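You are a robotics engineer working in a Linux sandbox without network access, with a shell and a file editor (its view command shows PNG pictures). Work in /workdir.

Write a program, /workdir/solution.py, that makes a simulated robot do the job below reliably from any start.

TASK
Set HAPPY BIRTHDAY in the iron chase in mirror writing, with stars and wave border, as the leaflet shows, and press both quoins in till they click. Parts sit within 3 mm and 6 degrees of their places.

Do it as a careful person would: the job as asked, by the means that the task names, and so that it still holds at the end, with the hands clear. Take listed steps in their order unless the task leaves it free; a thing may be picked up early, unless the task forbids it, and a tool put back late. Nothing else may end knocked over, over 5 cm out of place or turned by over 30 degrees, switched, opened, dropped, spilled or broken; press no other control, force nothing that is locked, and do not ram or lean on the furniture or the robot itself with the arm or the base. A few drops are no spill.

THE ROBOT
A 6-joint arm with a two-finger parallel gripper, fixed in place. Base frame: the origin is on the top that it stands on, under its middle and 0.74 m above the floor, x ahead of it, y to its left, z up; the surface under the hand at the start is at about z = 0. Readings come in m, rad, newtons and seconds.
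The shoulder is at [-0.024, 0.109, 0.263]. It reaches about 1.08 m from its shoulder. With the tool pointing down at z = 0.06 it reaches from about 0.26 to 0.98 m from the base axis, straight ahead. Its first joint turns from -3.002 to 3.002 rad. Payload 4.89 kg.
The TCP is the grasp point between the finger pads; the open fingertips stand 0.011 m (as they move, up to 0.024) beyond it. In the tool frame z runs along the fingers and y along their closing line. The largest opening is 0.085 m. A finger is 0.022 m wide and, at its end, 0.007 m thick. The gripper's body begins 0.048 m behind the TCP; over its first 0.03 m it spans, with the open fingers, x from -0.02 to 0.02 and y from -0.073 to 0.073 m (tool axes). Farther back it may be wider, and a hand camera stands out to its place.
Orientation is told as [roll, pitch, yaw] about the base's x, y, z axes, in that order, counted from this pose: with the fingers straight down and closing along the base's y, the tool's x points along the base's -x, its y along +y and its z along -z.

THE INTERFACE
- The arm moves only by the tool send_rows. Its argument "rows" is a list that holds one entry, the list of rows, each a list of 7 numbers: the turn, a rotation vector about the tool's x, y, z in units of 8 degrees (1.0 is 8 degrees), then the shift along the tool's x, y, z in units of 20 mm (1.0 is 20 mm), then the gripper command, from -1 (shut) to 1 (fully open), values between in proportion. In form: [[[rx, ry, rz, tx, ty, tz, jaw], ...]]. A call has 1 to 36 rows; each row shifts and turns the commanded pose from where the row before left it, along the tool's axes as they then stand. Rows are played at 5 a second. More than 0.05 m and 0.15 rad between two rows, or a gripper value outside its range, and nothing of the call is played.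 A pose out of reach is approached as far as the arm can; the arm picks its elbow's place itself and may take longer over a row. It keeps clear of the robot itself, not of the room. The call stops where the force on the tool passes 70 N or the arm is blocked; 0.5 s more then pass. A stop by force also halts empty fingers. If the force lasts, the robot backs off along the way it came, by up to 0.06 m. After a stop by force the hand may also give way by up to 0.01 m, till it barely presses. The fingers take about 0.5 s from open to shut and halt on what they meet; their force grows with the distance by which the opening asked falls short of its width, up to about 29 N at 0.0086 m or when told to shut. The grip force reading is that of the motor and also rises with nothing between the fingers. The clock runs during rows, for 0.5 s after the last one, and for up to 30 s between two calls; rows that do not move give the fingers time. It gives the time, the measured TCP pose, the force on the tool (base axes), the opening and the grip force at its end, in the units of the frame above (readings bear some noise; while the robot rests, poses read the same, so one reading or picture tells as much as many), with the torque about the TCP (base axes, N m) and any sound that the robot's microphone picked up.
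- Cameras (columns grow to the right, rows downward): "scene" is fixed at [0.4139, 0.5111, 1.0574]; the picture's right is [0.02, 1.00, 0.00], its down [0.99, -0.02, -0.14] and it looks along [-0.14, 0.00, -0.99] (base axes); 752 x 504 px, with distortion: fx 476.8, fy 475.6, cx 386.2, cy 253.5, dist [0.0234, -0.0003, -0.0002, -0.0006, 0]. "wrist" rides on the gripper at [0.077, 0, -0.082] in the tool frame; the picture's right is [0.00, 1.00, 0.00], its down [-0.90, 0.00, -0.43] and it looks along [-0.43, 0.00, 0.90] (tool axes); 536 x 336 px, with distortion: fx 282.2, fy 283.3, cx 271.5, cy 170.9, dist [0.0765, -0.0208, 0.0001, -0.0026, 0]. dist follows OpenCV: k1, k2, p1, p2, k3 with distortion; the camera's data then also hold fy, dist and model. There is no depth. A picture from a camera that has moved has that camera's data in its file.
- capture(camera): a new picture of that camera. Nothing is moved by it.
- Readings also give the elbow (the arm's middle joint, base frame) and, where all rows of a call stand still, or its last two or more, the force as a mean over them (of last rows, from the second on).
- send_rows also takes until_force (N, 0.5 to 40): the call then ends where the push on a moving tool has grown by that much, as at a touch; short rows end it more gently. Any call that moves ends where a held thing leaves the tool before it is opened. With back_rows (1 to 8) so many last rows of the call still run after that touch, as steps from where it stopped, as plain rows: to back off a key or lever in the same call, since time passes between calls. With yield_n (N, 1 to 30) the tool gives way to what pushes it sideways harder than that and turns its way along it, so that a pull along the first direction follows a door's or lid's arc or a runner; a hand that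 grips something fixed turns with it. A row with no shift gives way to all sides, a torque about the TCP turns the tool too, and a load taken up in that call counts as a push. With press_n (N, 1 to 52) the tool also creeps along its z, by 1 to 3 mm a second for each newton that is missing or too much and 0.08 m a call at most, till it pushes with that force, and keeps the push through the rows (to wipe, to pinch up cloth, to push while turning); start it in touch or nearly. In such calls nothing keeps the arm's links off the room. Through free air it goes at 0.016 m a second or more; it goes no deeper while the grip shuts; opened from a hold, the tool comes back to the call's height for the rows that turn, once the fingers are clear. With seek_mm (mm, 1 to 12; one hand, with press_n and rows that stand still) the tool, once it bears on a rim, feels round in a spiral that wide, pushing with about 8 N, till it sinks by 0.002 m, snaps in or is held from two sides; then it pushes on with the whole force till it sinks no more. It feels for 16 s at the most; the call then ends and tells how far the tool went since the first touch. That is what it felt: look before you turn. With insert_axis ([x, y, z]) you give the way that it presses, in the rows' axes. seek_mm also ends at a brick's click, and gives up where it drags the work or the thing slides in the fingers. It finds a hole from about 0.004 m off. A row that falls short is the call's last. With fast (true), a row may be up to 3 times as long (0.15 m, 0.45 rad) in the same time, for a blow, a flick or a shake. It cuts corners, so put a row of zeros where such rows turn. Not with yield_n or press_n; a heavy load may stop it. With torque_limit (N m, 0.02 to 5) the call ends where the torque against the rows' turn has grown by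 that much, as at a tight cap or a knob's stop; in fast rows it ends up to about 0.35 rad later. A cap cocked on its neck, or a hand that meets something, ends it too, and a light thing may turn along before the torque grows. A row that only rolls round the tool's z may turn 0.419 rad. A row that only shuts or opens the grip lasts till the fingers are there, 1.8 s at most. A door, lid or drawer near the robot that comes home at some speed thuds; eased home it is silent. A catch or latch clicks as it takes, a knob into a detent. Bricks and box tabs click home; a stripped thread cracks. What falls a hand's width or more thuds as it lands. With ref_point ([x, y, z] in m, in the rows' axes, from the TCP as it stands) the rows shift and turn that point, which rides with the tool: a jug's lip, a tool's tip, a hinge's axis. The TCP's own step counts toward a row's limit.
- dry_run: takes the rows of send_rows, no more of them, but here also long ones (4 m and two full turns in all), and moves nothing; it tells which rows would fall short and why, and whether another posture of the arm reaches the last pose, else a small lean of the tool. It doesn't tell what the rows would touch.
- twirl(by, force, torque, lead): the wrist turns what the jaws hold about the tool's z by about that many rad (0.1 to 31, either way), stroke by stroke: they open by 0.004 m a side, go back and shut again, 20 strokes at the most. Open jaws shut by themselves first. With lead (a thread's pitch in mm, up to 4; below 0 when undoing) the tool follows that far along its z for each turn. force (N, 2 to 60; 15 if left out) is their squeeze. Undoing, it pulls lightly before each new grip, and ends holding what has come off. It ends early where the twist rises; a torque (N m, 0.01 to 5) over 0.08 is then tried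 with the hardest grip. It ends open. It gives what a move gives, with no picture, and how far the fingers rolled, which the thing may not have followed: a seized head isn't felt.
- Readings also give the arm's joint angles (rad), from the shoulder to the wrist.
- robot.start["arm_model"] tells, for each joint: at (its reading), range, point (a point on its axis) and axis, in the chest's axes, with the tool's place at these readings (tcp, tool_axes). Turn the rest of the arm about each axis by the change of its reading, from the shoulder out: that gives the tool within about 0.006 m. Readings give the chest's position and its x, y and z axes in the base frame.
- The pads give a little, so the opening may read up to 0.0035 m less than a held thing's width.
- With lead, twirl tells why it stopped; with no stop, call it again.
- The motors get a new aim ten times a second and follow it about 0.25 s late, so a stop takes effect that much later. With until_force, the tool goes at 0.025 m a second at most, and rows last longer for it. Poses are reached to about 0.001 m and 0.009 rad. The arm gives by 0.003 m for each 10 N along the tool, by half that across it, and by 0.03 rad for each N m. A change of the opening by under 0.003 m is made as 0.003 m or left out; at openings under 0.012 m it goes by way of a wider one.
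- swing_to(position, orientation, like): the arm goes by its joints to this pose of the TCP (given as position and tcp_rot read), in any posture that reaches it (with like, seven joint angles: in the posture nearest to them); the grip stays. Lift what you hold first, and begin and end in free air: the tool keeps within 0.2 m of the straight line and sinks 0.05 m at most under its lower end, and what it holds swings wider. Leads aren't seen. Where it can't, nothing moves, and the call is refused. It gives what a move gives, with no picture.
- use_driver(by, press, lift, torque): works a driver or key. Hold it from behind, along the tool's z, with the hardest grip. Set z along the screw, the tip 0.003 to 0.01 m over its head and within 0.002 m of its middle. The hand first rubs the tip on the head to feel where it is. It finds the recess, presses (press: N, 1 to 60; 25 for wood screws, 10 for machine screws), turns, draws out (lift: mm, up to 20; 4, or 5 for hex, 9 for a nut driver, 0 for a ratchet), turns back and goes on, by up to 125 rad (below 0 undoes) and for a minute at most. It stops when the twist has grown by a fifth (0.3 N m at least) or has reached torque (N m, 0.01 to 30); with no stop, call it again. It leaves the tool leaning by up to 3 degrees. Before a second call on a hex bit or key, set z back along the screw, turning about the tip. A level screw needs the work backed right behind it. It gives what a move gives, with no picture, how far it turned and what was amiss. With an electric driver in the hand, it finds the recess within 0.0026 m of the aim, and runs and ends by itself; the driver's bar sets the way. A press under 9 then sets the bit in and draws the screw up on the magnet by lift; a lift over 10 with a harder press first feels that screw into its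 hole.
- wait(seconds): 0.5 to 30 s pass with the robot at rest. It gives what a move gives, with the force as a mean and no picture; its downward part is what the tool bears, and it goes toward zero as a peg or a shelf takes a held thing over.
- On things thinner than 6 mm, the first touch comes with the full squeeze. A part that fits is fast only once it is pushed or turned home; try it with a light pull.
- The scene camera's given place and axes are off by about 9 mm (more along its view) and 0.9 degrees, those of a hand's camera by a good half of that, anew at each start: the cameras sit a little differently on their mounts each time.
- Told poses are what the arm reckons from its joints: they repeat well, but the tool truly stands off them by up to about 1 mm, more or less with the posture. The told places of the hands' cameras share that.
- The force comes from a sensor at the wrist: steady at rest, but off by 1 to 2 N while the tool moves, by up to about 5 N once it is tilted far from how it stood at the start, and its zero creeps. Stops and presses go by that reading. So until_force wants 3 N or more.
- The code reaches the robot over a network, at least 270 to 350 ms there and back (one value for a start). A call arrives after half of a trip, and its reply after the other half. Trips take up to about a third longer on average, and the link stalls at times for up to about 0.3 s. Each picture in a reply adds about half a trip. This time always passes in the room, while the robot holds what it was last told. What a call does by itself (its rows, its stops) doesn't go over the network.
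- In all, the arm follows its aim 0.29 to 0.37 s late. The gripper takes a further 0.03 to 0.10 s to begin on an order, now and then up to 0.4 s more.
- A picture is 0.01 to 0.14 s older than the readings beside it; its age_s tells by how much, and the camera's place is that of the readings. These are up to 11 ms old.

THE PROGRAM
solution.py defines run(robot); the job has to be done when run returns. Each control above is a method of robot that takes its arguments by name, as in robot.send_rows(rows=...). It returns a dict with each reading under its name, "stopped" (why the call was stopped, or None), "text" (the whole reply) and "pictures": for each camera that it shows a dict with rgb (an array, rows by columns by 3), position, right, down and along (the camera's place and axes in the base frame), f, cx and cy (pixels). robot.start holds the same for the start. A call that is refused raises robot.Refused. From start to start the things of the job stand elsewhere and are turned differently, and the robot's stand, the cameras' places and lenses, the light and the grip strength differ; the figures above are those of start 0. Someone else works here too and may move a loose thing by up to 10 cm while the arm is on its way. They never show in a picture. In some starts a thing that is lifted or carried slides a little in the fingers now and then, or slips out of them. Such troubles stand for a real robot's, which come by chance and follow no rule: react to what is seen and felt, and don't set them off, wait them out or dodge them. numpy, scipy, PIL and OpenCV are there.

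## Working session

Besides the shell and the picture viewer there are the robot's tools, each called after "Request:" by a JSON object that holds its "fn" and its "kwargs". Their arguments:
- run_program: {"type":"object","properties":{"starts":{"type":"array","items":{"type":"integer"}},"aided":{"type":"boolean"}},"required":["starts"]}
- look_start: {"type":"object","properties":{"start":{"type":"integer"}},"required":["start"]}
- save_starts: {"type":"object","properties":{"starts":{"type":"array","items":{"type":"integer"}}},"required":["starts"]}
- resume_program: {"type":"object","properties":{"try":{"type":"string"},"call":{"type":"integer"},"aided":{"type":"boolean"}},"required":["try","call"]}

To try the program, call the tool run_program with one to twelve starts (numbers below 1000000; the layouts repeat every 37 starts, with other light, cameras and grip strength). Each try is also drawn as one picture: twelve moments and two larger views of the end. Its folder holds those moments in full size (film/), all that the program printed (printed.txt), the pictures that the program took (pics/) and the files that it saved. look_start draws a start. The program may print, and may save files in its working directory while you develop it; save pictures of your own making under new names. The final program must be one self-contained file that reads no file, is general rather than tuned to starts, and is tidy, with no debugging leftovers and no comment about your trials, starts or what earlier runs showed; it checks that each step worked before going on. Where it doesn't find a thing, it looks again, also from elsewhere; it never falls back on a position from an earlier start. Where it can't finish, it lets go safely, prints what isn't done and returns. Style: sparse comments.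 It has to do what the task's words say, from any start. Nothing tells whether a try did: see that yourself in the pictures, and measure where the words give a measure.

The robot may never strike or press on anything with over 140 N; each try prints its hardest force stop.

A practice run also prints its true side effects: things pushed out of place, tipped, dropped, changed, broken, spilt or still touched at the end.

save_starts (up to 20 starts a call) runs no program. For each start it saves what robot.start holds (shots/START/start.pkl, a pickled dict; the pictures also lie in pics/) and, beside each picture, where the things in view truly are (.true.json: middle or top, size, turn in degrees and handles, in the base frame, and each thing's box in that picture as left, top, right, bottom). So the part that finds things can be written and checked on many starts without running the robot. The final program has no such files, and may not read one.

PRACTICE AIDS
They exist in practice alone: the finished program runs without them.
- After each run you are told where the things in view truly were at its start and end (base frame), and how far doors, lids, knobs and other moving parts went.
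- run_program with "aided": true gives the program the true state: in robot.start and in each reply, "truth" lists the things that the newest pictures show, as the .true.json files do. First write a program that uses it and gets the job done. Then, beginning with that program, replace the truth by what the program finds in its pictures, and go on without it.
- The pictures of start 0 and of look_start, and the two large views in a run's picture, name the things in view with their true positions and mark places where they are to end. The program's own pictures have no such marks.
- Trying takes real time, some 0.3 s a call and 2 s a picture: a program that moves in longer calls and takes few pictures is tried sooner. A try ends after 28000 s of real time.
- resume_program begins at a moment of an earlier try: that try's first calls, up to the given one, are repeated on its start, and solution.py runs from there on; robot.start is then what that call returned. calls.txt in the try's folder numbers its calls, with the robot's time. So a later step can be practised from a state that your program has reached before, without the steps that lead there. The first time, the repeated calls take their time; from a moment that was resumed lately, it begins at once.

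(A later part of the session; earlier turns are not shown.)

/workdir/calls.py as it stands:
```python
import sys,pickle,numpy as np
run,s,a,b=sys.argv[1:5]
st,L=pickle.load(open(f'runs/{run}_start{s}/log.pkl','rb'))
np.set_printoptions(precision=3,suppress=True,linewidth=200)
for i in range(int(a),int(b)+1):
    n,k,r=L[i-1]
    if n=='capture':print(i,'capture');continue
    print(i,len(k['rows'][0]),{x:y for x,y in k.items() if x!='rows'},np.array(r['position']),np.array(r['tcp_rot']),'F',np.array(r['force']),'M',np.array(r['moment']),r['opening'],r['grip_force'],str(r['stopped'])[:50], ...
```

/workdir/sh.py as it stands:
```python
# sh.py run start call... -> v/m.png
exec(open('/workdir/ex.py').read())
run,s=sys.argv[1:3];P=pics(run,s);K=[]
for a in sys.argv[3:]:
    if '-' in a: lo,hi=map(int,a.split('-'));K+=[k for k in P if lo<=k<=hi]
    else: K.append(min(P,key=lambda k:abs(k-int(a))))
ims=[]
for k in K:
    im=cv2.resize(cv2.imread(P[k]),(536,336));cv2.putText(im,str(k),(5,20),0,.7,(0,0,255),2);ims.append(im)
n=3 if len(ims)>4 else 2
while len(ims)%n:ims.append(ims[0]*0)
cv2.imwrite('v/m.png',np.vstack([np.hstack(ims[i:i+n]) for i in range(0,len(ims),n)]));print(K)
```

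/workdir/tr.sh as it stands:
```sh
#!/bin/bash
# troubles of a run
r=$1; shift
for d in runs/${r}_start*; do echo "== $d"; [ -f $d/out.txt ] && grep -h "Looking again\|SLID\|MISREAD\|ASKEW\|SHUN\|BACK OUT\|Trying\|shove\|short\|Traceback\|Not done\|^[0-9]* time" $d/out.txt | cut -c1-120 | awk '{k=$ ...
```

Request:
{"fn": "run_program", "kwargs": {"starts": [1040,1013,1022,1115,1048,1101,1108], "aided": true}}

```text
start 1040: the program ran to its end; ended at 1600 s after 553 calls; force stops 0; side effects: none; picture: runs/039_start1040/film.png
truly, at the start (base frame, m): iron chase middle [0.237, 0.562, 0.019], turned -132.0 degrees; star block middle [-0.085, 0.533, 0.021], turned 57.0 degrees; letter h block middle [-0.041, 0.554, 0.021], turned 57.0 degrees; letter a block middle [0.401, 0.599, 0.009], turned 98.0 degrees; letter p block middle [0.285, 0.363, 0.012], turned -137.0 degrees; letter p block middle [0.063, 0.575, 0.021], turned -142.0 degrees; letter y block middle [0.435, 0.853, 0.021], turned 57.0 degrees; star block middle [0.27, 0.866, 0.021], turned 83.0 degrees; letter b block middle [0.182, 0.844, 0.008], turned 165.0 degrees; letter i block middle [-0.028, 0.366, 0.021], turned -127.0 degrees; letter r block middle [0.287, 0.924, 0.021], turned -154.0 degrees; letter t block middle [0.244, 0.339, 0.012], turned 174.0 degrees; letter h block middle [0.353, 0.672, 0.021], turned 45.0 degrees; letter d block middle [0.11, 0.382, 0.021], turned 124.0 degrees; letter a block middle [0.456, 0.798, 0.021], turned 66.0 degrees; letter y block middle [-0.134, 0.444, 0.021], turned 17.0 degrees
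truly, at the end (base frame, m): iron chase middle [0.237, 0.562, 0.019], turned -132.0 degrees; star block middle [0.303, 0.567, 0.029], turned -132.0 degrees; letter h block middle [0.228, 0.562, 0.029], turned -132.0 degrees; letter a block middle [0.252, 0.588, 0.029], turned -132.0 degrees; letter p block middle [0.276, 0.537, 0.029], turned -132.0 degrees; letter p block middle [0.263, 0.523, 0.029], turned -132.0 degrees; letter y block middle [0.265, 0.603, 0.029], turned -132.0 degrees; star block middle [0.225, 0.481, 0.029], turned -132.0 degrees; letter b block middle [0.185, 0.514, 0.029], turned -132.0 degrees; letter i block middle [0.195, 0.525, 0.029], turned -132.0 degrees; letter r block middle [0.206, 0.537, 0.029], turned -132.0 degrees; letter t block middle [0.217, 0.55, 0.029], turned -132.0 degrees; letter h block middle [0.239, 0.496, 0.029], turned -132.0 degrees; letter d block middle [0.24, 0.576, 0.029], turned -132.0 degrees; letter a block middle [0.251, 0.509, 0.029], turned -132.0 degrees; letter y block middle [0.289, 0.552, 0.029], turned -132.0 degrees
3 troubles; 553 The forme is set, and both quoins have clicked. 553 time 1599.2 cpu 413 calls 553 pictures 160

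start 1013: the program ran to its end; ended at 1523 s after 564 calls; force stops 0; side effects: none; picture: runs/039_start1013/film.png
truly, at the start (base frame, m): iron chase middle [0.202, 0.59, 0.019], turned 45.0 degrees; star block middle [-0.129, 0.421, 0.021], turned -87.0 degrees; letter h block middle [0.006, 0.566, 0.021], turned 13.0 degrees; letter a block middle [0.394, 0.712, 0.021], turned 39.0 degrees; letter p block middle [0.072, 0.376, 0.021], turned -169.0 degrees; letter p block middle [0.086, 0.716, 0.021], turned -135.0 degrees; letter y block middle [0.377, 0.936, 0.021], turned -177.0 degrees; star block middle [0.259, 0.939, 0.011], turned 130.0 degrees; letter b block middle [0.245, 0.745, 0.021], turned 161.0 degrees; letter i block middle [0.169, 0.405, 0.021], turned -62.0 degrees; letter r block middle [0.392, 0.786, 0.021], turned -61.0 degrees; letter t block middle [0.249, 0.42, 0.012], turned -28.0 degrees; letter h block middle [0.522, 0.825, 0.009], turned -160.0 degrees; letter d block middle [0.001, 0.472, 0.021], turned -61.0 degrees; letter a block middle [0.434, 0.752, 0.021], turned 48.0 degrees; letter y block middle [-0.04, 0.506, 0.021], turned 89.0 degrees
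truly, at the end (base frame, m): iron chase middle [0.202, 0.591, 0.019], turned 45.0 degrees; star block middle [0.217, 0.671, 0.029], turned 45.0 degrees; letter h block middle [0.203, 0.657, 0.029], turned 45.0 degrees; letter a block middle [0.191, 0.644, 0.029], turned 45.0 degrees; letter p block middle [0.178, 0.631, 0.029], turned 45.0 degrees; letter p block middle [0.164, 0.618, 0.029], turned 45.0 degrees; letter y block middle [0.172, 0.552, 0.029], turned 45.0 degrees; star block middle [0.136, 0.589, 0.029], turned 45.0 degrees; letter b block middle [0.256, 0.636, 0.029], turned 45.0 degrees; letter i block middle [0.246, 0.626, 0.029], turned -135.0 degrees; letter r block middle [0.234, 0.614, 0.029], turned 45.0 degrees; letter t block middle [0.222, 0.602, 0.029], turned 45.0 degrees; letter h block middle [0.21, 0.59, 0.029], turned 45.0 degrees; letter d block middle [0.198, 0.578, 0.029], turned 45.0 degrees; letter a block middle [0.185, 0.566, 0.029], turned 45.0 degrees; letter y block middle [0.151, 0.604, 0.029], turned 45.0 degrees
4 troubles; 564 The forme is set, and both quoins have clicked. 564 time 1522.2 cpu 309 calls 564 pictures 154

start 1022: the program ran to its end; ended at 1371 s after 522 calls; force stops 0; side effects: none; picture: runs/039_start1022/film.png
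truly, at the start (base frame, m): iron chase middle [0.201, -0.595, 0.017], turned 10.0 degrees; star block middle [0.366, -0.197, 0.021], turned 22.0 degrees; letter h block middle [0.37, -0.465, 0.021], turned 179.0 degrees; letter a block middle [0.225, -0.782, 0.021], turned -96.0 degrees; letter p block middle [0.199, -0.271, 0.021], turned -121.0 degrees; letter p block middle [0.447, -0.4, 0.021], turned -151.0 degrees; letter y block middle [0.412, -0.803, 0.021], turned -87.0 degrees; star block middle [0.379, -0.917, 0.021], turned 60.0 degrees; letter b block middle [0.452, -0.611, 0.021], turned -168.0 degrees; letter i block middle [0.006, -0.379, 0.012], turned 68.0 degrees; letter r block middle [0.272, -0.913, 0.021], turned -67.0 degrees; letter t block middle [0.068, -0.28, 0.012], turned 93.0 degrees; letter h block middle [0.169, -0.718, 0.021], turned -92.0 degrees; letter d block middle [0.238, -0.194, 0.021], turned 123.0 degrees; letter a block middle [0.225, -0.82, 0.021], turned 117.0 degrees; letter y block middle [0.413, -0.219, 0.021], turned -96.0 degrees
truly, at the end (base frame, m): iron chase middle [0.201, -0.595, 0.017], turned 10.0 degrees; star block middle [0.26, -0.539, 0.029], turned 10.0 degrees; letter h block middle [0.207, -0.601, 0.028], turned 10.0 degrees; letter a block middle [0.223, -0.545, 0.028], turned 10.0 degrees; letter p block middle [0.186, -0.552, 0.027], turned 10.0 degrees; letter p block middle [0.205, -0.548, 0.027], turned 10.0 degrees; letter y block middle [0.166, -0.555, 0.027], turned 10.0 degrees; star block middle [0.146, -0.559, 0.026], turned 10.0 degrees; letter b block middle [0.271, -0.59, 0.029], turned 10.0 degrees; letter i block middle [0.257, -0.592, 0.029], turned 10.0 degrees; letter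 r block middle [0.241, -0.595, 0.028], turned 10.0 degrees; letter t block middle [0.224, -0.598, 0.028], turned 10.0 degrees; letter h block middle [0.24, -0.542, 0.028], turned 10.0 degrees; letter d block middle [0.19, -0.604, 0.027], turned 10.0 degrees; letter a block middle [0.173, -0.607, 0.027], turned 10.0 degrees; letter y block middle [0.154, -0.61, 0.026], turned 10.0 degrees
0 troubles; 522 The forme is set, and both quoins have clicked. 522 time 1370.4 cpu 201 calls 522 pictures 121

start 1115: the program ran to its end; ended at 1324 s after 504 calls; force stops 0; side effects: none; picture: runs/039_start1115/film.png
truly, at the start (base frame, m): iron chase middle [0.467, -0.287, 0.015], turned -41.0 degrees; star block middle [0.452, 0.123, 0.021], turned -9.0 degrees; letter h block middle [0.692, -0.228, 0.021], turned -149.0 degrees; letter a block middle [0.787, -0.465, 0.021], turned -165.0 degrees; letter p block middle [0.34, 0.051, 0.021], turned -88.0 degrees; letter p block middle [0.677, -0.17, 0.021], turned -136.0 degrees; letter y block middle [0.921, -0.383, 0.021], turned -141.0 degrees; star block middle [0.85, -0.36, 0.021], turned -71.0 degrees; letter b block middle [0.6, -0.017, 0.021], turned 115.0 degrees; letter i block middle [0.342, -0.049, 0.021], turned -12.0 degrees; letter r block middle [0.934, -0.277, 0.012], turned 63.0 degrees; letter t block middle [0.42, -0.023, 0.021], turned -83.0 degrees; letter h block middle [0.606, -0.419, 0.009], turned 179.0 degrees; letter d block middle [0.255, -0.168, 0.012], turned 81.0 degrees; letter a block middle [0.75, -0.44, 0.021], turned -42.0 degrees; letter y block middle [0.529, 0.098, 0.021], turned 79.0 degrees
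truly, at the end (base frame, m): iron chase middle [0.466, -0.288, 0.015], turned -42.0 degrees; star block middle [0.46, -0.223, 0.028], turned -42.0 degrees; letter h block middle [0.532, -0.287, 0.028], turned -42.0 degrees; letter a block middle [0.439, -0.274, 0.024], turned -42.0 degrees; letter p block middle [0.49, -0.25, 0.028], turned -42.0 degrees; letter p block middle [0.504, -0.263, 0.028], turned -42.0 degrees; letter y block middle [0.425, -0.261, 0.024], turned -42.0 degrees; star block middle [0.546, -0.3, 0.028], turned -42.0 degrees; letter b block middle [0.514, -0.34, 0.024], turned -42.0 degrees; letter i block middle [0.503, -0.331, 0.024], turned 138.0 degrees; letter r block middle [0.491, -0.32, 0.024], turned -42.0 degrees; letter t block middle [0.478, -0.309, 0.024], turned -42.0 degrees; letter h block middle [0.465, -0.297, 0.024], turned -42.0 degrees; letter d block middle [0.452, -0.286, 0.024], turned -42.0 degrees; letter a block middle [0.518, -0.275, 0.028], turned -42.0 degrees; letter y block middle [0.475, -0.237, 0.028], turned -42.0 degrees
0 troubles; 504 The forme is set, and both quoins have clicked. 504 time 1323.5 cpu 235 calls 504 pictures 129

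start 1048: the program ran to its end; ended at 1198 s after 478 calls; force stops 0; side effects: none; picture: runs/039_start1048/film.png
truly, at the start (base frame, m): iron chase middle [0.549, 0.164, 0.016], turned -95.0 degrees; star block middle [0.321, 0.375, 0.021], turned -165.0 degrees; letter h block middle [0.444, 0.326, 0.021], turned 3.0 degrees; letter a block middle [0.782, 0.225, 0.021], turned -6.0 degrees; letter p block middle [0.244, 0.22, 0.021], turned 132.0 degrees; letter p block middle [0.371, 0.437, 0.021], turned -29.0 degrees; letter y block middle [0.818, 0.361, 0.021], turned 48.0 degrees; star block middle [0.907, 0.402, 0.021], turned 148.0 degrees; letter b block middle [0.608, 0.313, 0.021], turned 157.0 degrees; letter i block middle [0.416, 0.138, 0.012], turned -146.0 degrees; letter r block middle [0.885, 0.346, 0.021], turned 17.0 degrees; letter t block middle [0.324, 0.305, 0.021], turned -45.0 degrees; letter h block middle [0.725, 0.225, 0.021], turned 0.0 degrees; letter d block middle [0.313, 0.156, 0.018], turned 162.0 degrees; letter a block middle [0.839, 0.225, 0.021], turned 3.0 degrees; letter y block middle [0.209, 0.353, 0.021], turned -80.0 degrees
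truly, at the end (base frame, m): iron chase middle [0.549, 0.162, 0.016], turned -95.0 degrees; star block middle [0.589, 0.09, 0.021], turned -95.0 degrees; letter h block middle [0.542, 0.156, 0.026], turned -95.0 degrees; letter a block middle [0.592, 0.128, 0.024], turned -95.0 degrees; letter p block middle [0.595, 0.165, 0.027], turned -95.0 degrees; letter p block middle [0.593, 0.146, 0.025], turned -95.0 degrees; letter y block middle [0.597, 0.185, 0.028], turned -95.0 degrees; star block middle [0.598, 0.205, 0.03], turned -95.0 degrees; letter b block middle [0.537, 0.092, 0.021], turned -95.0 degrees; letter i block middle [0.538, 0.106, 0.022], turned -95.0 degrees; letter r block middle [0.539, 0.122, 0.024], turned -95.0 degrees; letter t block middle [0.541, 0.14, 0.025], turned -95.0 degrees; letter h block middle [0.59, 0.11, 0.023], turned -95.0 degrees; letter d block middle [0.543, 0.174, 0.027], turned -95.0 degrees; letter a block middle [0.545, 0.191, 0.029], turned -95.0 degrees; letter y block middle [0.546, 0.21, 0.03], turned -95.0 degrees
2 troubles; 478 The forme is set, and both quoins have clicked. 478 time 1197.3 cpu 202 calls 478 pictures 121

start 1101: the program ran to its end; ended at 2327 s after 783 calls; force stops 0; side effects: none; picture: runs/039_start1101/film.png
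truly, at the start (base frame, m): iron chase middle [0.275, -0.51, 0.019], turned -90.0 degrees; star block middle [0.402, -0.232, 0.021], turned 71.0 degrees; letter h block middle [0.396, -0.643, 0.021], turned -54.0 degrees; letter a block middle [0.153, -0.661, 0.017], turned -85.0 degrees; letter p block middle [0.299, -0.145, 0.021], turned -71.0 degrees; letter p block middle [0.29, -0.345, 0.021], turned -93.0 degrees; letter y block middle [0.311, -0.901, 0.01], turned -114.0 degrees; star block middle [0.383, -0.873, 0.021], turned 85.0 degrees; letter b block middle [0.448, -0.385, 0.021], turned 66.0 degrees; letter i block middle [0.152, -0.569, 0.017], turned -84.0 degrees; letter r block middle [0.291, -0.788, 0.021], turned 55.0 degrees; letter t block middle [0.112, -0.52, 0.012], turned -85.0 degrees; letter h block middle [0.225, -0.675, 0.021], turned -90.0 degrees; letter d block middle [0.094, -0.326, 0.012], turned -98.0 degrees; letter a block middle [0.206, -0.829, 0.021], turned 166.0 degrees; letter y block middle [0.351, -0.174, 0.021], turned -46.0 degrees
truly, at the end (base frame, m): iron chase middle [0.274, -0.511, 0.019], turned -90.0 degrees; star block middle [0.319, -0.579, 0.029], turned -90.0 degrees; letter h block middle [0.268, -0.516, 0.029], turned -90.0 degrees; letter a block middle [0.319, -0.541, 0.029], turned -90.0 degrees; letter p block middle [0.319, -0.503, 0.029], turned -90.0 degrees; letter p block middle [0.32, -0.523, 0.029], turned -90.0 degrees; letter y block middle [0.267, -0.462, 0.029], turned -90.0 degrees; star block middle [0.319, -0.463, 0.029], turned -90.0 degrees; letter b block middle [0.267, -0.581, 0.029], turned -90.0 degrees; letter i block middle [0.267, -0.566, 0.029], turned 90.0 degrees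; letter r block middle [0.267, -0.55, 0.029], turned -90.0 degrees; letter t block middle [0.267, -0.533, 0.029], turned -90.0 degrees; letter h block middle [0.319, -0.559, 0.029], turned -90.0 degrees; letter d block middle [0.268, -0.499, 0.029], turned -90.0 degrees; letter a block middle [0.268, -0.481, 0.029], turned -90.0 degrees; letter y block middle [0.319, -0.484, 0.029], turned -90.0 degrees
7 troubles; 783 The forme is set, and both quoins have clicked. 783 time 2326.2 cpu 561 calls 783 pictures 234

start 1108: the program ran to its end; ended at 1162 s after 460 calls; force stops 0; side effects: none; picture: runs/039_start1108/film.png
truly, at the start (base frame, m): iron chase middle [0.56, 0.275, 0.019], turned 0.0 degrees; star block middle [0.253, 0.44, 0.021], turned -127.0 degrees; letter h block middle [0.412, 0.37, 0.021], turned 147.0 degrees; letter a block middle [0.871, 0.232, 0.021], turned 111.0 degrees; letter p block middle [0.23, 0.28, 0.021], turned 58.0 degrees; letter p block middle [0.472, 0.451, 0.021], turned 77.0 degrees; letter y block middle [0.959, 0.317, 0.01], turned 53.0 degrees; star block middle [0.843, 0.414, 0.021], turned 116.0 degrees; letter b block middle [0.718, 0.389, 0.021], turned -93.0 degrees; letter i block middle [0.396, 0.01, 0.012], turned 128.0 degrees; letter r block middle [0.839, 0.326, 0.021], turned -53.0 degrees; letter t block middle [0.471, 0.167, 0.021], turned 98.0 degrees; letter h block middle [0.938, 0.22, 0.018], turned 57.0 degrees; letter d block middle [0.318, 0.293, 0.021], turned -142.0 degrees; letter a block middle [0.734, 0.208, 0.021], turned -134.0 degrees; letter y block middle [0.326, 0.412, 0.021], turned 140.0 degrees
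truly, at the end (base frame, m): iron chase middle [0.56, 0.275, 0.019], turned 0.0 degrees; star block middle [0.512, 0.321, 0.029], turned 0.0 degrees; letter h block middle [0.608, 0.32, 0.029], turned 0.0 degrees; letter a block middle [0.531, 0.269, 0.029], turned 0.0 degrees; letter p block middle [0.553, 0.32, 0.029], turned 0.0 degrees; letter p block middle [0.572, 0.32, 0.029], turned 0.0 degrees; letter y block middle [0.512, 0.269, 0.029], turned 0.0 degrees; star block middle [0.628, 0.321, 0.029], turned 0.0 degrees; letter b block middle [0.631, 0.269, 0.029], turned 0.0 degrees; letter i block middle [0.616, 0.269, 0.029], turned 180.0 degrees; letter r block middle [0.6, 0.269, 0.029], turned 0.0 degrees; letter t block middle [0.583, 0.269, 0.029], turned 0.0 degrees; letter h block middle [0.566, 0.269, 0.029], turned 0.0 degrees; letter d block middle [0.548, 0.268, 0.029], turned 0.0 degrees; letter a block middle [0.59, 0.321, 0.029], turned 0.0 degrees; letter y block middle [0.533, 0.321, 0.029], turned 0.0 degrees
0 troubles; 460 The forme is set, and both quoins have clicked. 460 time 1161.0 cpu 198 calls 460 pictures 117
```

```bash
cd /workdir; export OMP_NUM_THREADS=1; ./tr.sh 039 | cut -c1-150; grep -v " part \| confirm \| seated \| sink \| slide " runs/039_start1101/out.txt | cut -c1-150 | awk '$1>250' | head -90
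```

```text
== runs/039_start1013
95 | Looking again: 'H' is not between the fingers as planned
235 | Looking again: stopped in row 5: the held thing left the tool; the commanded pose is now the measured one
283 | SLID [  0.  173.4  -0.    1.2   0.    0.8]
314,516 | Looking again: stopped in row 4: the held thing left the tool; the commanded pose is now the measured one
347 | SLID [ -0.  -39.7   0.   -0.3   0.    4.2]
564 | time 1522.2 cpu 309 calls 564 pictures 154
== runs/039_start1022
522 | time 1370.4 cpu 201 calls 522 pictures 121
== runs/039_start1040
194 | Looking again: a part is not where it was put down
256 | Looking again: '?' is not where it was
285 | Looking again: the fingers met something
553 | time 1599.2 cpu 413 calls 553 pictures 160
== runs/039_start1048
91 | Looking again: stopped in row 8: the held thing left the tool; the commanded pose is now the measured one
347 | Looking again: stopped in row 1: the held thing left the tool; the commanded pose is now the measured one
478 | time 1197.3 cpu 202 calls 478 pictures 121
== runs/039_start1101
328 | SLID [ 0.  17.7 -0.  -3.7  0.   2.5]
442 | Looking again: 'quoin' is not where it was
467 | Looking again: stopped in row 17: the held thing left the tool; the commanded pose is now the measured one
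560 | Looking again: stopped in row 12: the held thing left the tool; the commanded pose is now the measured one
612 | Looking again: '?' is not where it was
630 | Looking again: the fingers met something
647,664 | Looking again: 'quoin' is not between the fingers as planned
783 | time 2326.2 cpu 561 calls 783 pictures 234
== runs/039_start1108
460 | time 1161.0 cpu 198 calls 460 pictures 117
== runs/039_start1115
233 | MISREAD <R e0.70 L0.90 v1 sure flat >
476 | SLID [ -0.  123.5   0.   -0.9   0.    2.4]
504 | time 1323.5 cpu 235 calls 504 pictures 129
258 staged <I e0.97 L0.99 v1 sure flat > [   0.   -0. 1000.]
258 take <I e0.97 L0.99 v1 sure flat > [  -0.    0. 1000.] [ 182.2 -119.7   16. ] lean 1.00 
263 grip True 34.0m
277 take <R e0.65 L0.94 v5 sure flat > [  -0.    0. 1000.] [277.8 -18.8  16. ] lean 1.00 
282 grip True 34.0m
292 take <T e0.66 L0.93 v4 sure flat > [   0.   -0. 1000.] [  10.  -197.6    7. ] lean 1.00 
297 grip True 34.0m
307 take <H e0.88 L0.98 v1 sure flat > [   0.   -0. 1000.] [133.   85.9  16. ] lean 1.00 
312 grip True 34.0m
321 take <D e0.59 L0.90 v3 sure flat > [   0.   -0. 1000.] [-183.8 -216.1    7. ] lean 0.98 
326 grip True 16.8m
326 shift to [   0.    0. 1000.] [ 180. -120.   16.]
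328 SLID [ 0.  17.7 -0.  -3.7  0.   2.5]
334 staged <D e0.84 L0.97 v1 sure flat > [   0.   -0. 1000.]
334 take <D e0.84 L0.97 v1 sure flat > [   0.   -0. 1000.] [ 179.8 -119.9   16. ] lean 1.00 
339 grip True 34.0m
350 take <A e0.51 L0.92 v5 sure flat > [  -0.   -0. 1000.] [ 318.8 -103.8   16. ] lean 1.00 
355 grip True 34.0m
364 take <?18 e0.38 v5 sure flat > [1000.    0.    0.] [390.9   0.    4.3] lean 0.98 
369 grip True 34.0m
369 shift to [1000.    0.    0.] [-240.    90.    13.2]
381 staged <?20 e0.59 v3 sure flat > [1000.    0.   -0.]
381 take <?20 e0.59 v3 sure flat > [1000.    0.   -0.] [-236.    89.3   14.5] lean 0.87 
386 grip True 34.0m
386 shift to [   0.    0. 1000.] [-240.   90.   16.]
394 staged <Y e0.89 L0.99 v1 sure flat > [   0.    0. 1000.]
394 take <Y e0.89 L0.99 v1 sure flat > [   0.    0. 1000.] [-238.1   90.9   16. ] lean 1.00 
399 grip True 34.0m
408 take <wave e0.79 L0.95 v4 sure flat > [  -0.   -0. 1000.] [  4.8 133.9  16. ] lean 0.64 
413 grip True 16.8m
413 shift to [   0.    0. 1000.] [ 120. -210.    7.]
421 staged <wave e0.74 L0.91 v1 sure flat > [   0.   -0. 1000.]
421 take <wave e0.74 L0.91 v1 sure flat > [  -0.    0. 1000.] [ 120.2 -208.8    7. ] lean 1.00 
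426 grip True 16.8m
435 down True [ 0.5 -0.1 -0.8]
438 take <quoin e0.45 v5 flat > [1000.   -0.   -0.] [-163.    38.5   13.5] lean 0.87 
442 Looking again: 'quoin' is not where it was
442 trouble 1147.60
461 take <quoin e0.68 v5 flat > [1000.   -0.   -0.] [-147.3   99.    13.5] lean 0.87 
466 grip True 34.0m
466 shift to [   0.    0. 1000.] [-180.    90.    15.5]
467 Looking again: stopped in row 17: the held thing left the tool; the commanded pose is now the measured one
467 trouble 1240.30
486 take <quoin e0.73 v5 sure flat > [  -0.   -0. 1000.] [199.8 104.7  15.5] lean 0.98 
491 grip True 18.2m
491 shift to [   0.    0. 1000.] [-180.    60.    15.5]
503 staged <quoin e0.82 v3 sure flat > [   0.    0. 1000.]
503 take <quoin e0.82 v3 sure flat > [   0.    0. 1000.] [-179.5   60.4   15.5] lean 1.00 
508 grip True 34.0m
518 take <quoin e0.67 v5 > [-931.4  362.9   27.9] [-171.8  156.4    8.9] lean 0.99 
523 grip True 22.1m
523 shift to [-1000.     0.     0.] [-180.    90.    13.5]
535 staged <quoin e0.77 v3 sure flat > [-1000.    -0.     0.]
535 take <quoin e0.77 v3 sure flat > [-1000.    -0.     0.] [-179.1   89.9   13.5] lean 0.94 
540 grip True 34.0m
540 shift to [   0.    0. 1000.] [ 180.  -120.    15.5]
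554 staged <quoin e0.66 v3 sure flat > [   0.   -0. 1000.]
554 take <quoin e0.66 v3 sure flat > [  -0.    0. 1000.] [ 180.1 -120.1   15.5] lean 1.00 
559 grip True 34.0m
560 Looking again: stopped in row 12: the held thing left the tool; the commanded pose is now the measured one
560 trouble 1531.90
608 take <?12 e0.21 v5 > [ 10.6 999.5  28.5] [-63.  -43.   30.6] lean 0.99 
612 Looking again: '?' is not where it was
612 trouble 1753.70
627 take <?20 e0.33 v3 sure > [-862.9  -58.2  502.1] [-62.4 -42.7  23.9] lean 1.00 
630 Looking again: the fingers met something
630 trouble 1844.60
639 take <quoin e0.37 v4 sure > [-972.  -190.2 -137.7] [-48.6 -50.4  34.3] lean 0.99 
647 Looking again: 'quoin' is not between the fingers as planned
647 trouble 1924.10
656 take <quoin e0.38 v4 sure > [-952.1 -277.3 -128.9] [-48.8 -49.8  34.6] lean 0.99 
664 Looking again: 'quoin' is not between the fingers as planned
664 trouble 2004.60
709 take <quoin e0.39 v4 sure > [-925.1   21.2  379.2] [-49.3 -53.1  36.5] lean 0.99 
714 grip True 34.0m
714 shift to [   0.    0. 1000.] [-180.    90.    15.5]
726 staged <quoin e0.72 v3 sure flat > [  -0.   -0. 1000.]
726 take <Y e0.62 L0.88 v3 sure > [ 98.3  24.5 994.9] [-67.3 -42.6  22. ] lean 1.00 
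731 grip True 34.0m
731 shift to [   0.    0. 1000.] [-180.   -0.   16.]
739 staged <Y e0.89 L0.99 v1 sure flat > [   0.   -0. 1000.]
739 take <Y e0.89 L0.99 v1 sure flat > [   0.   -0. 1000.] [-178.6   -2.7   16. ] lean 1.00 
744 grip True 34.0m
753 take <quoin e0.72 v3 sure flat > [   0.    0. 1000.] [-179.4   92.2   15.5] lean 1.00 
758 grip True 34.0m
773 HEARD snap
774 pressed {0}
779 HEARD snap
780 pressed {0, 1}
783 The forme is set, and both quoins have clicked.
```

```bash
cd /workdir; export OMP_NUM_THREADS=1; python3 sh.py 039 1101 636-668;  python3 calls.py 039 1101 639 648 | cut -c1-200
```

```text
[637, 639, 641, 643, 650, 652, 654, 656, 658, 660, 667]
639 capture
640 6 {} [ 0.266 -0.451  0.123] [0.138 0.021 3.081] F [ 0.9 -0.5  0.3] M [ 0.08  0.14 -0.01] 0.0343 0.1 None 
641 capture
642 5 {} [ 0.231 -0.446  0.084] [0.002 0.447 2.616] F [ 1.9 -1.3  1.2] M [0.22 0.32 0.02] 0.0851 0.1 None 
643 capture
644 5 {} [ 0.267 -0.448  0.121] [ 0.157 -0.015  3.135] F [ 1.  -0.2 -0.1] M [ 0.03  0.17 -0.02] 0.034 0.1 None 
645 12 {'until_force': 8} [ 0.266 -0.457  0.067] [ 0.157 -0.014  3.133] F [0.9 0.1 1. ] M [0.01 0.15 0.01] 0.034 0.1 None 
646 2 {} [ 0.266 -0.457  0.074] [ 0.162 -0.014  3.133] F [ 0.2  5.7 19.2] M [ 0.09  0.19 -0.03] 0.004 25.5 None 
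647 2 {} [ 0.267 -0.456  0.078] [ 0.162 -0.012  3.133] F [0.9 0.  0.6] M [ 0.03  0.12 -0.01] 0.034 0.0 None 
648 4 {} [ 0.267 -0.448  0.121] [ 0.162 -0.012  3.133] F [ 1.2 -0.2  0.2] M [ 0.02  0.21 -0.03] 0.034 0.1 None 
```

View /workdir/v/m.png

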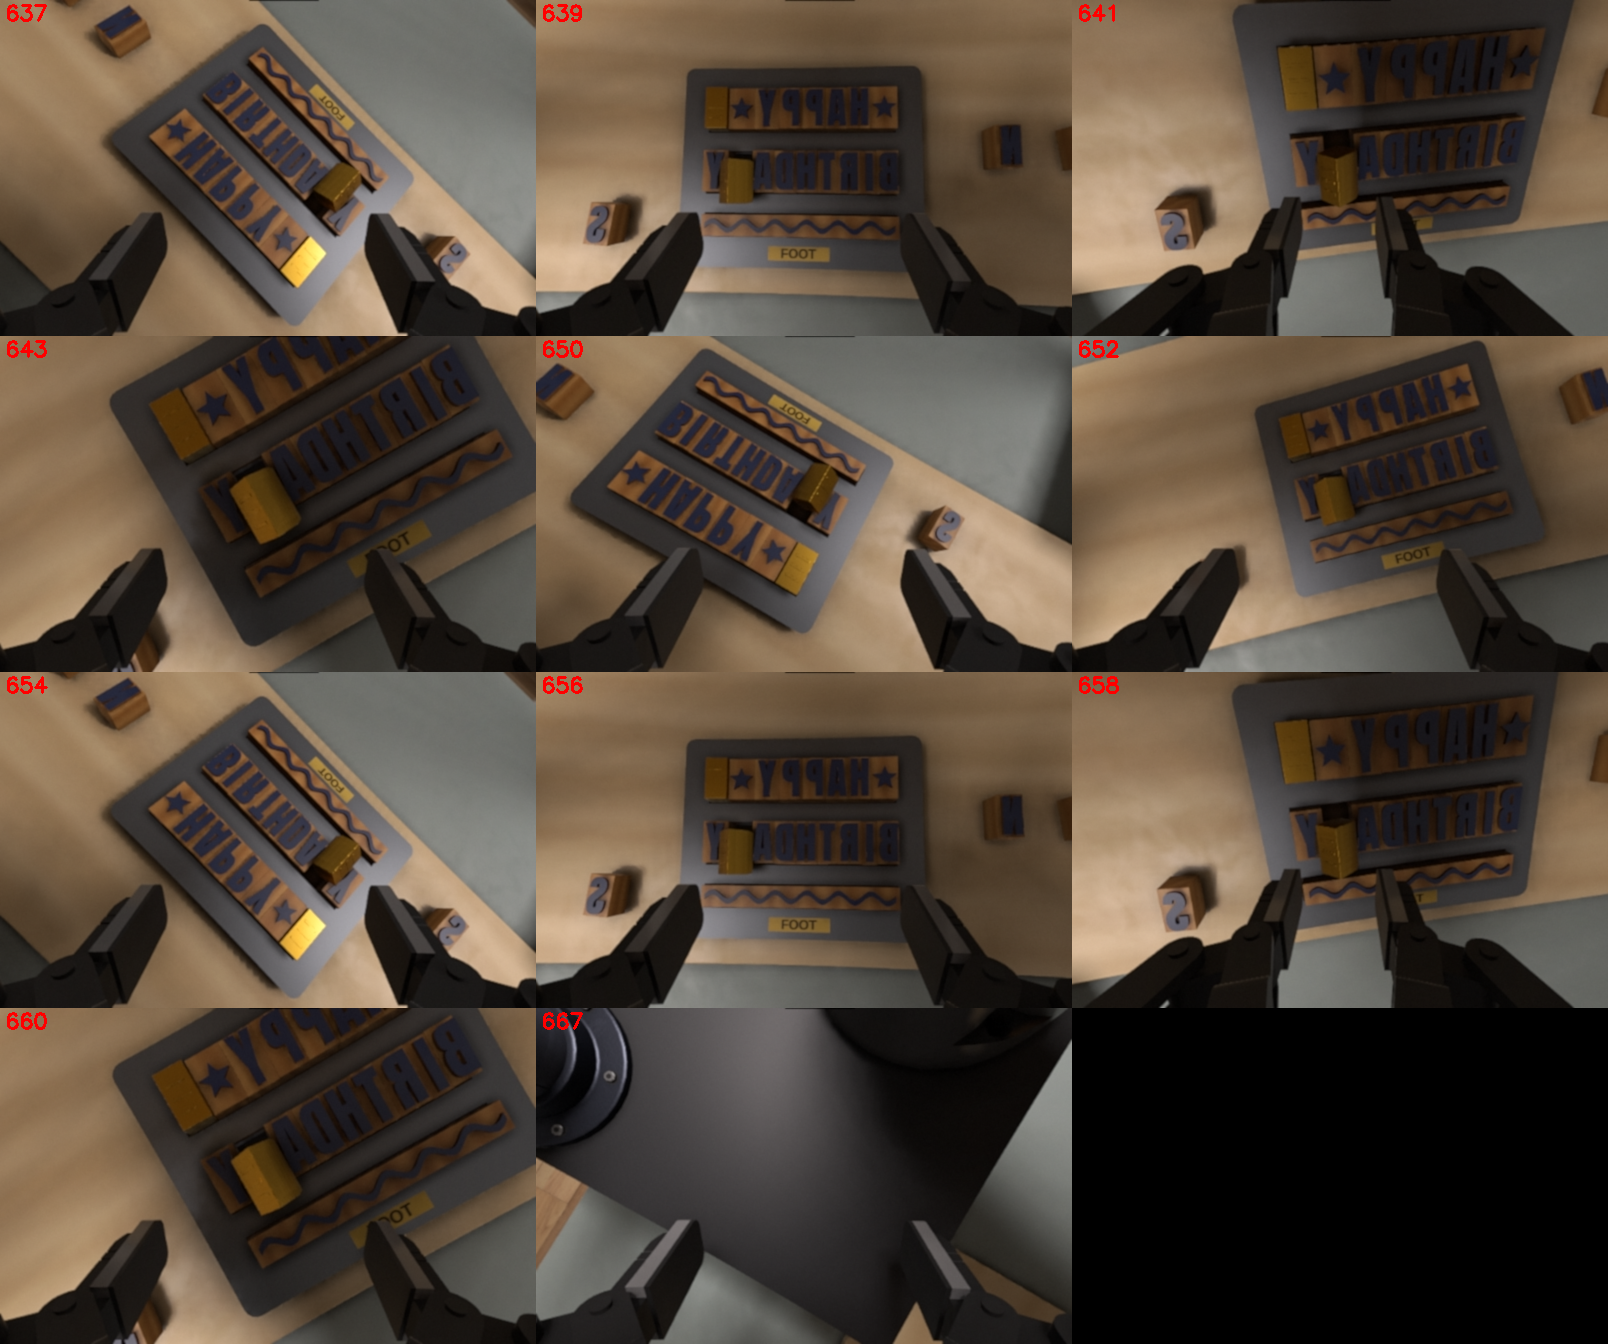

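```bash
cd /workdir; export OMP_NUM_THREADS=1; grep -v " confirm \| seated \| sink \| slide " runs/039_start1040/out.txt | cut -c1-150 | awk '$1>=170 && $1<335' | grep -v "part <[A-Z*] e\|part <wave\|part <quoin"; python3 sh.py 039 1040 184-206
```

```text
181 take <?18 e0.32 v5 sure flat > [  -0.    0. 1000.] [42.5 49.3 16. ] lean 1.00 
186 grip True 17.1m
186 shift to [   0.    0. 1000.] [-270.   60.   16.]
194 Looking again: a part is not where it was put down
194 trouble 558.00
239 part <?15 e0.62 v3 sure > [166.7 157.1   5.5] [-507.2  -12.6 -861.8]
239 part <?15 e0.47 v3 sure > [ 147.6 -168.7    5.7] [952.6 -14.9 303.7]
239 part <?18 e0.29 v3 sure flat > [129.8  82.5  16. ] [   0.    0. 1000.]
239 part <?18 e0.33 v5 sure flat > [156.8  92.4  16. ] [   0.   -0. 1000.]
239 part <?18 e0.27 v3 sure flat > [91.9 68.  16. ] [  -0.   -0. 1000.]
239 part <?18 e0.41 v3 sure flat > [-216.2   74.3   16. ] [   0.    0. 1000.]
239 part <?15 e0.38 v3 sure flat > [-152.    90.6   16. ] [  -0.    0. 1000.]
239 part <?20 e0.07 v5 flat > [-182.2   83.6   14.5] [1000.    0.   -0.]
239 part <?18 e0.26 v5 flat > [-254.4   64.2   16. ] [   0.   -0. 1000.]
239 part <?15 e0.22 v3 sure flat > [-280.    56.5   21.5] [  -0. 1000.    0.]
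239 take <?15 e0.47 v3 sure > [952.6 -14.9 303.7] [ 147.6 -168.7    5.7] lean 0.61 
244 grip True 33.8m
244 shift to [   0.    0. 1000.] [  30. -240.    7.]
252 staged <A e0.84 L0.98 v1 sure flat > [  -0.   -0. 1000.]
252 take <?18 e0.27 v3 sure flat > [  -0.   -0. 1000.] [91.9 68.  16. ] lean 1.00 
256 Looking again: '?' is not where it was
256 trouble 813.50
265 part <?15 e0.62 v3 sure > [165.6 156.7   5.3] [-527.2  -57.5 -847.8]
265 part <?18 e0.41 v3 sure flat > [-216.2   74.3   16. ] [   0.    0. 1000.]
265 part <?15 e0.38 v3 sure flat > [-152.    90.6   16. ] [  -0.    0. 1000.]
265 part <?20 e0.07 v5 flat > [-182.2   83.6   14.5] [1000.    0.   -0.]
265 part <?18 e0.26 v5 flat > [-254.4   64.2   16. ] [   0.   -0. 1000.]
265 part <?15 e0.22 v3 sure flat > [-280.    56.5   21.5] [  -0. 1000.    0.]
265 take <?15 e0.38 v3 sure flat > [  -0.    0. 1000.] [-152.    90.6   16. ] lean 1.00 
270 grip True 17.1m
270 shift to [   0.    0. 1000.] [ 0. 90. 16.]
282 staged <?18 e0.39 v3 sure flat > [   0.   -0. 1000.]
282 take <?18 e0.39 v3 sure flat > [   0.   -0. 1000.] [ 0.9 90.  16. ] lean 1.00 
285 Looking again: the fingers met something
285 trouble 923.00
296 part <?15 e0.62 v3 sure > [164.4 156.7   5.2] [-547.8 -101.9 -830.4]
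296 part <?18 e0.26 v5 flat > [-254.4   64.2   16. ] [   0.   -0. 1000.]
296 part <?15 e0.22 v3 sure flat > [-280.    56.5   21.5] [  -0. 1000.    0.]
296 take <?15 e0.62 v3 sure > [-547.8 -101.9 -830.4] [164.4 156.7   5.2] lean 0.97 
301 grip True 34.6m
301 shift to [-1000.     0.     0.] [ 120. -300.    3.]
309 staged <B e0.87 L0.97 v1 sure flat > [  -0.    0. 1000.]
309 take <B e0.87 L0.97 v1 sure flat > [  -0.    0. 1000.] [ 117.9 -309.3    7. ] lean 1.00 
314 grip True 33.8m
323 take <I e0.66 L0.97 v3 sure flat > [  -0.   -0. 1000.] [-320.9  -32.    16. ] lean 1.00 
328 grip True 33.8m
[188, 194, 197, 199, 201, 203, 205]
```

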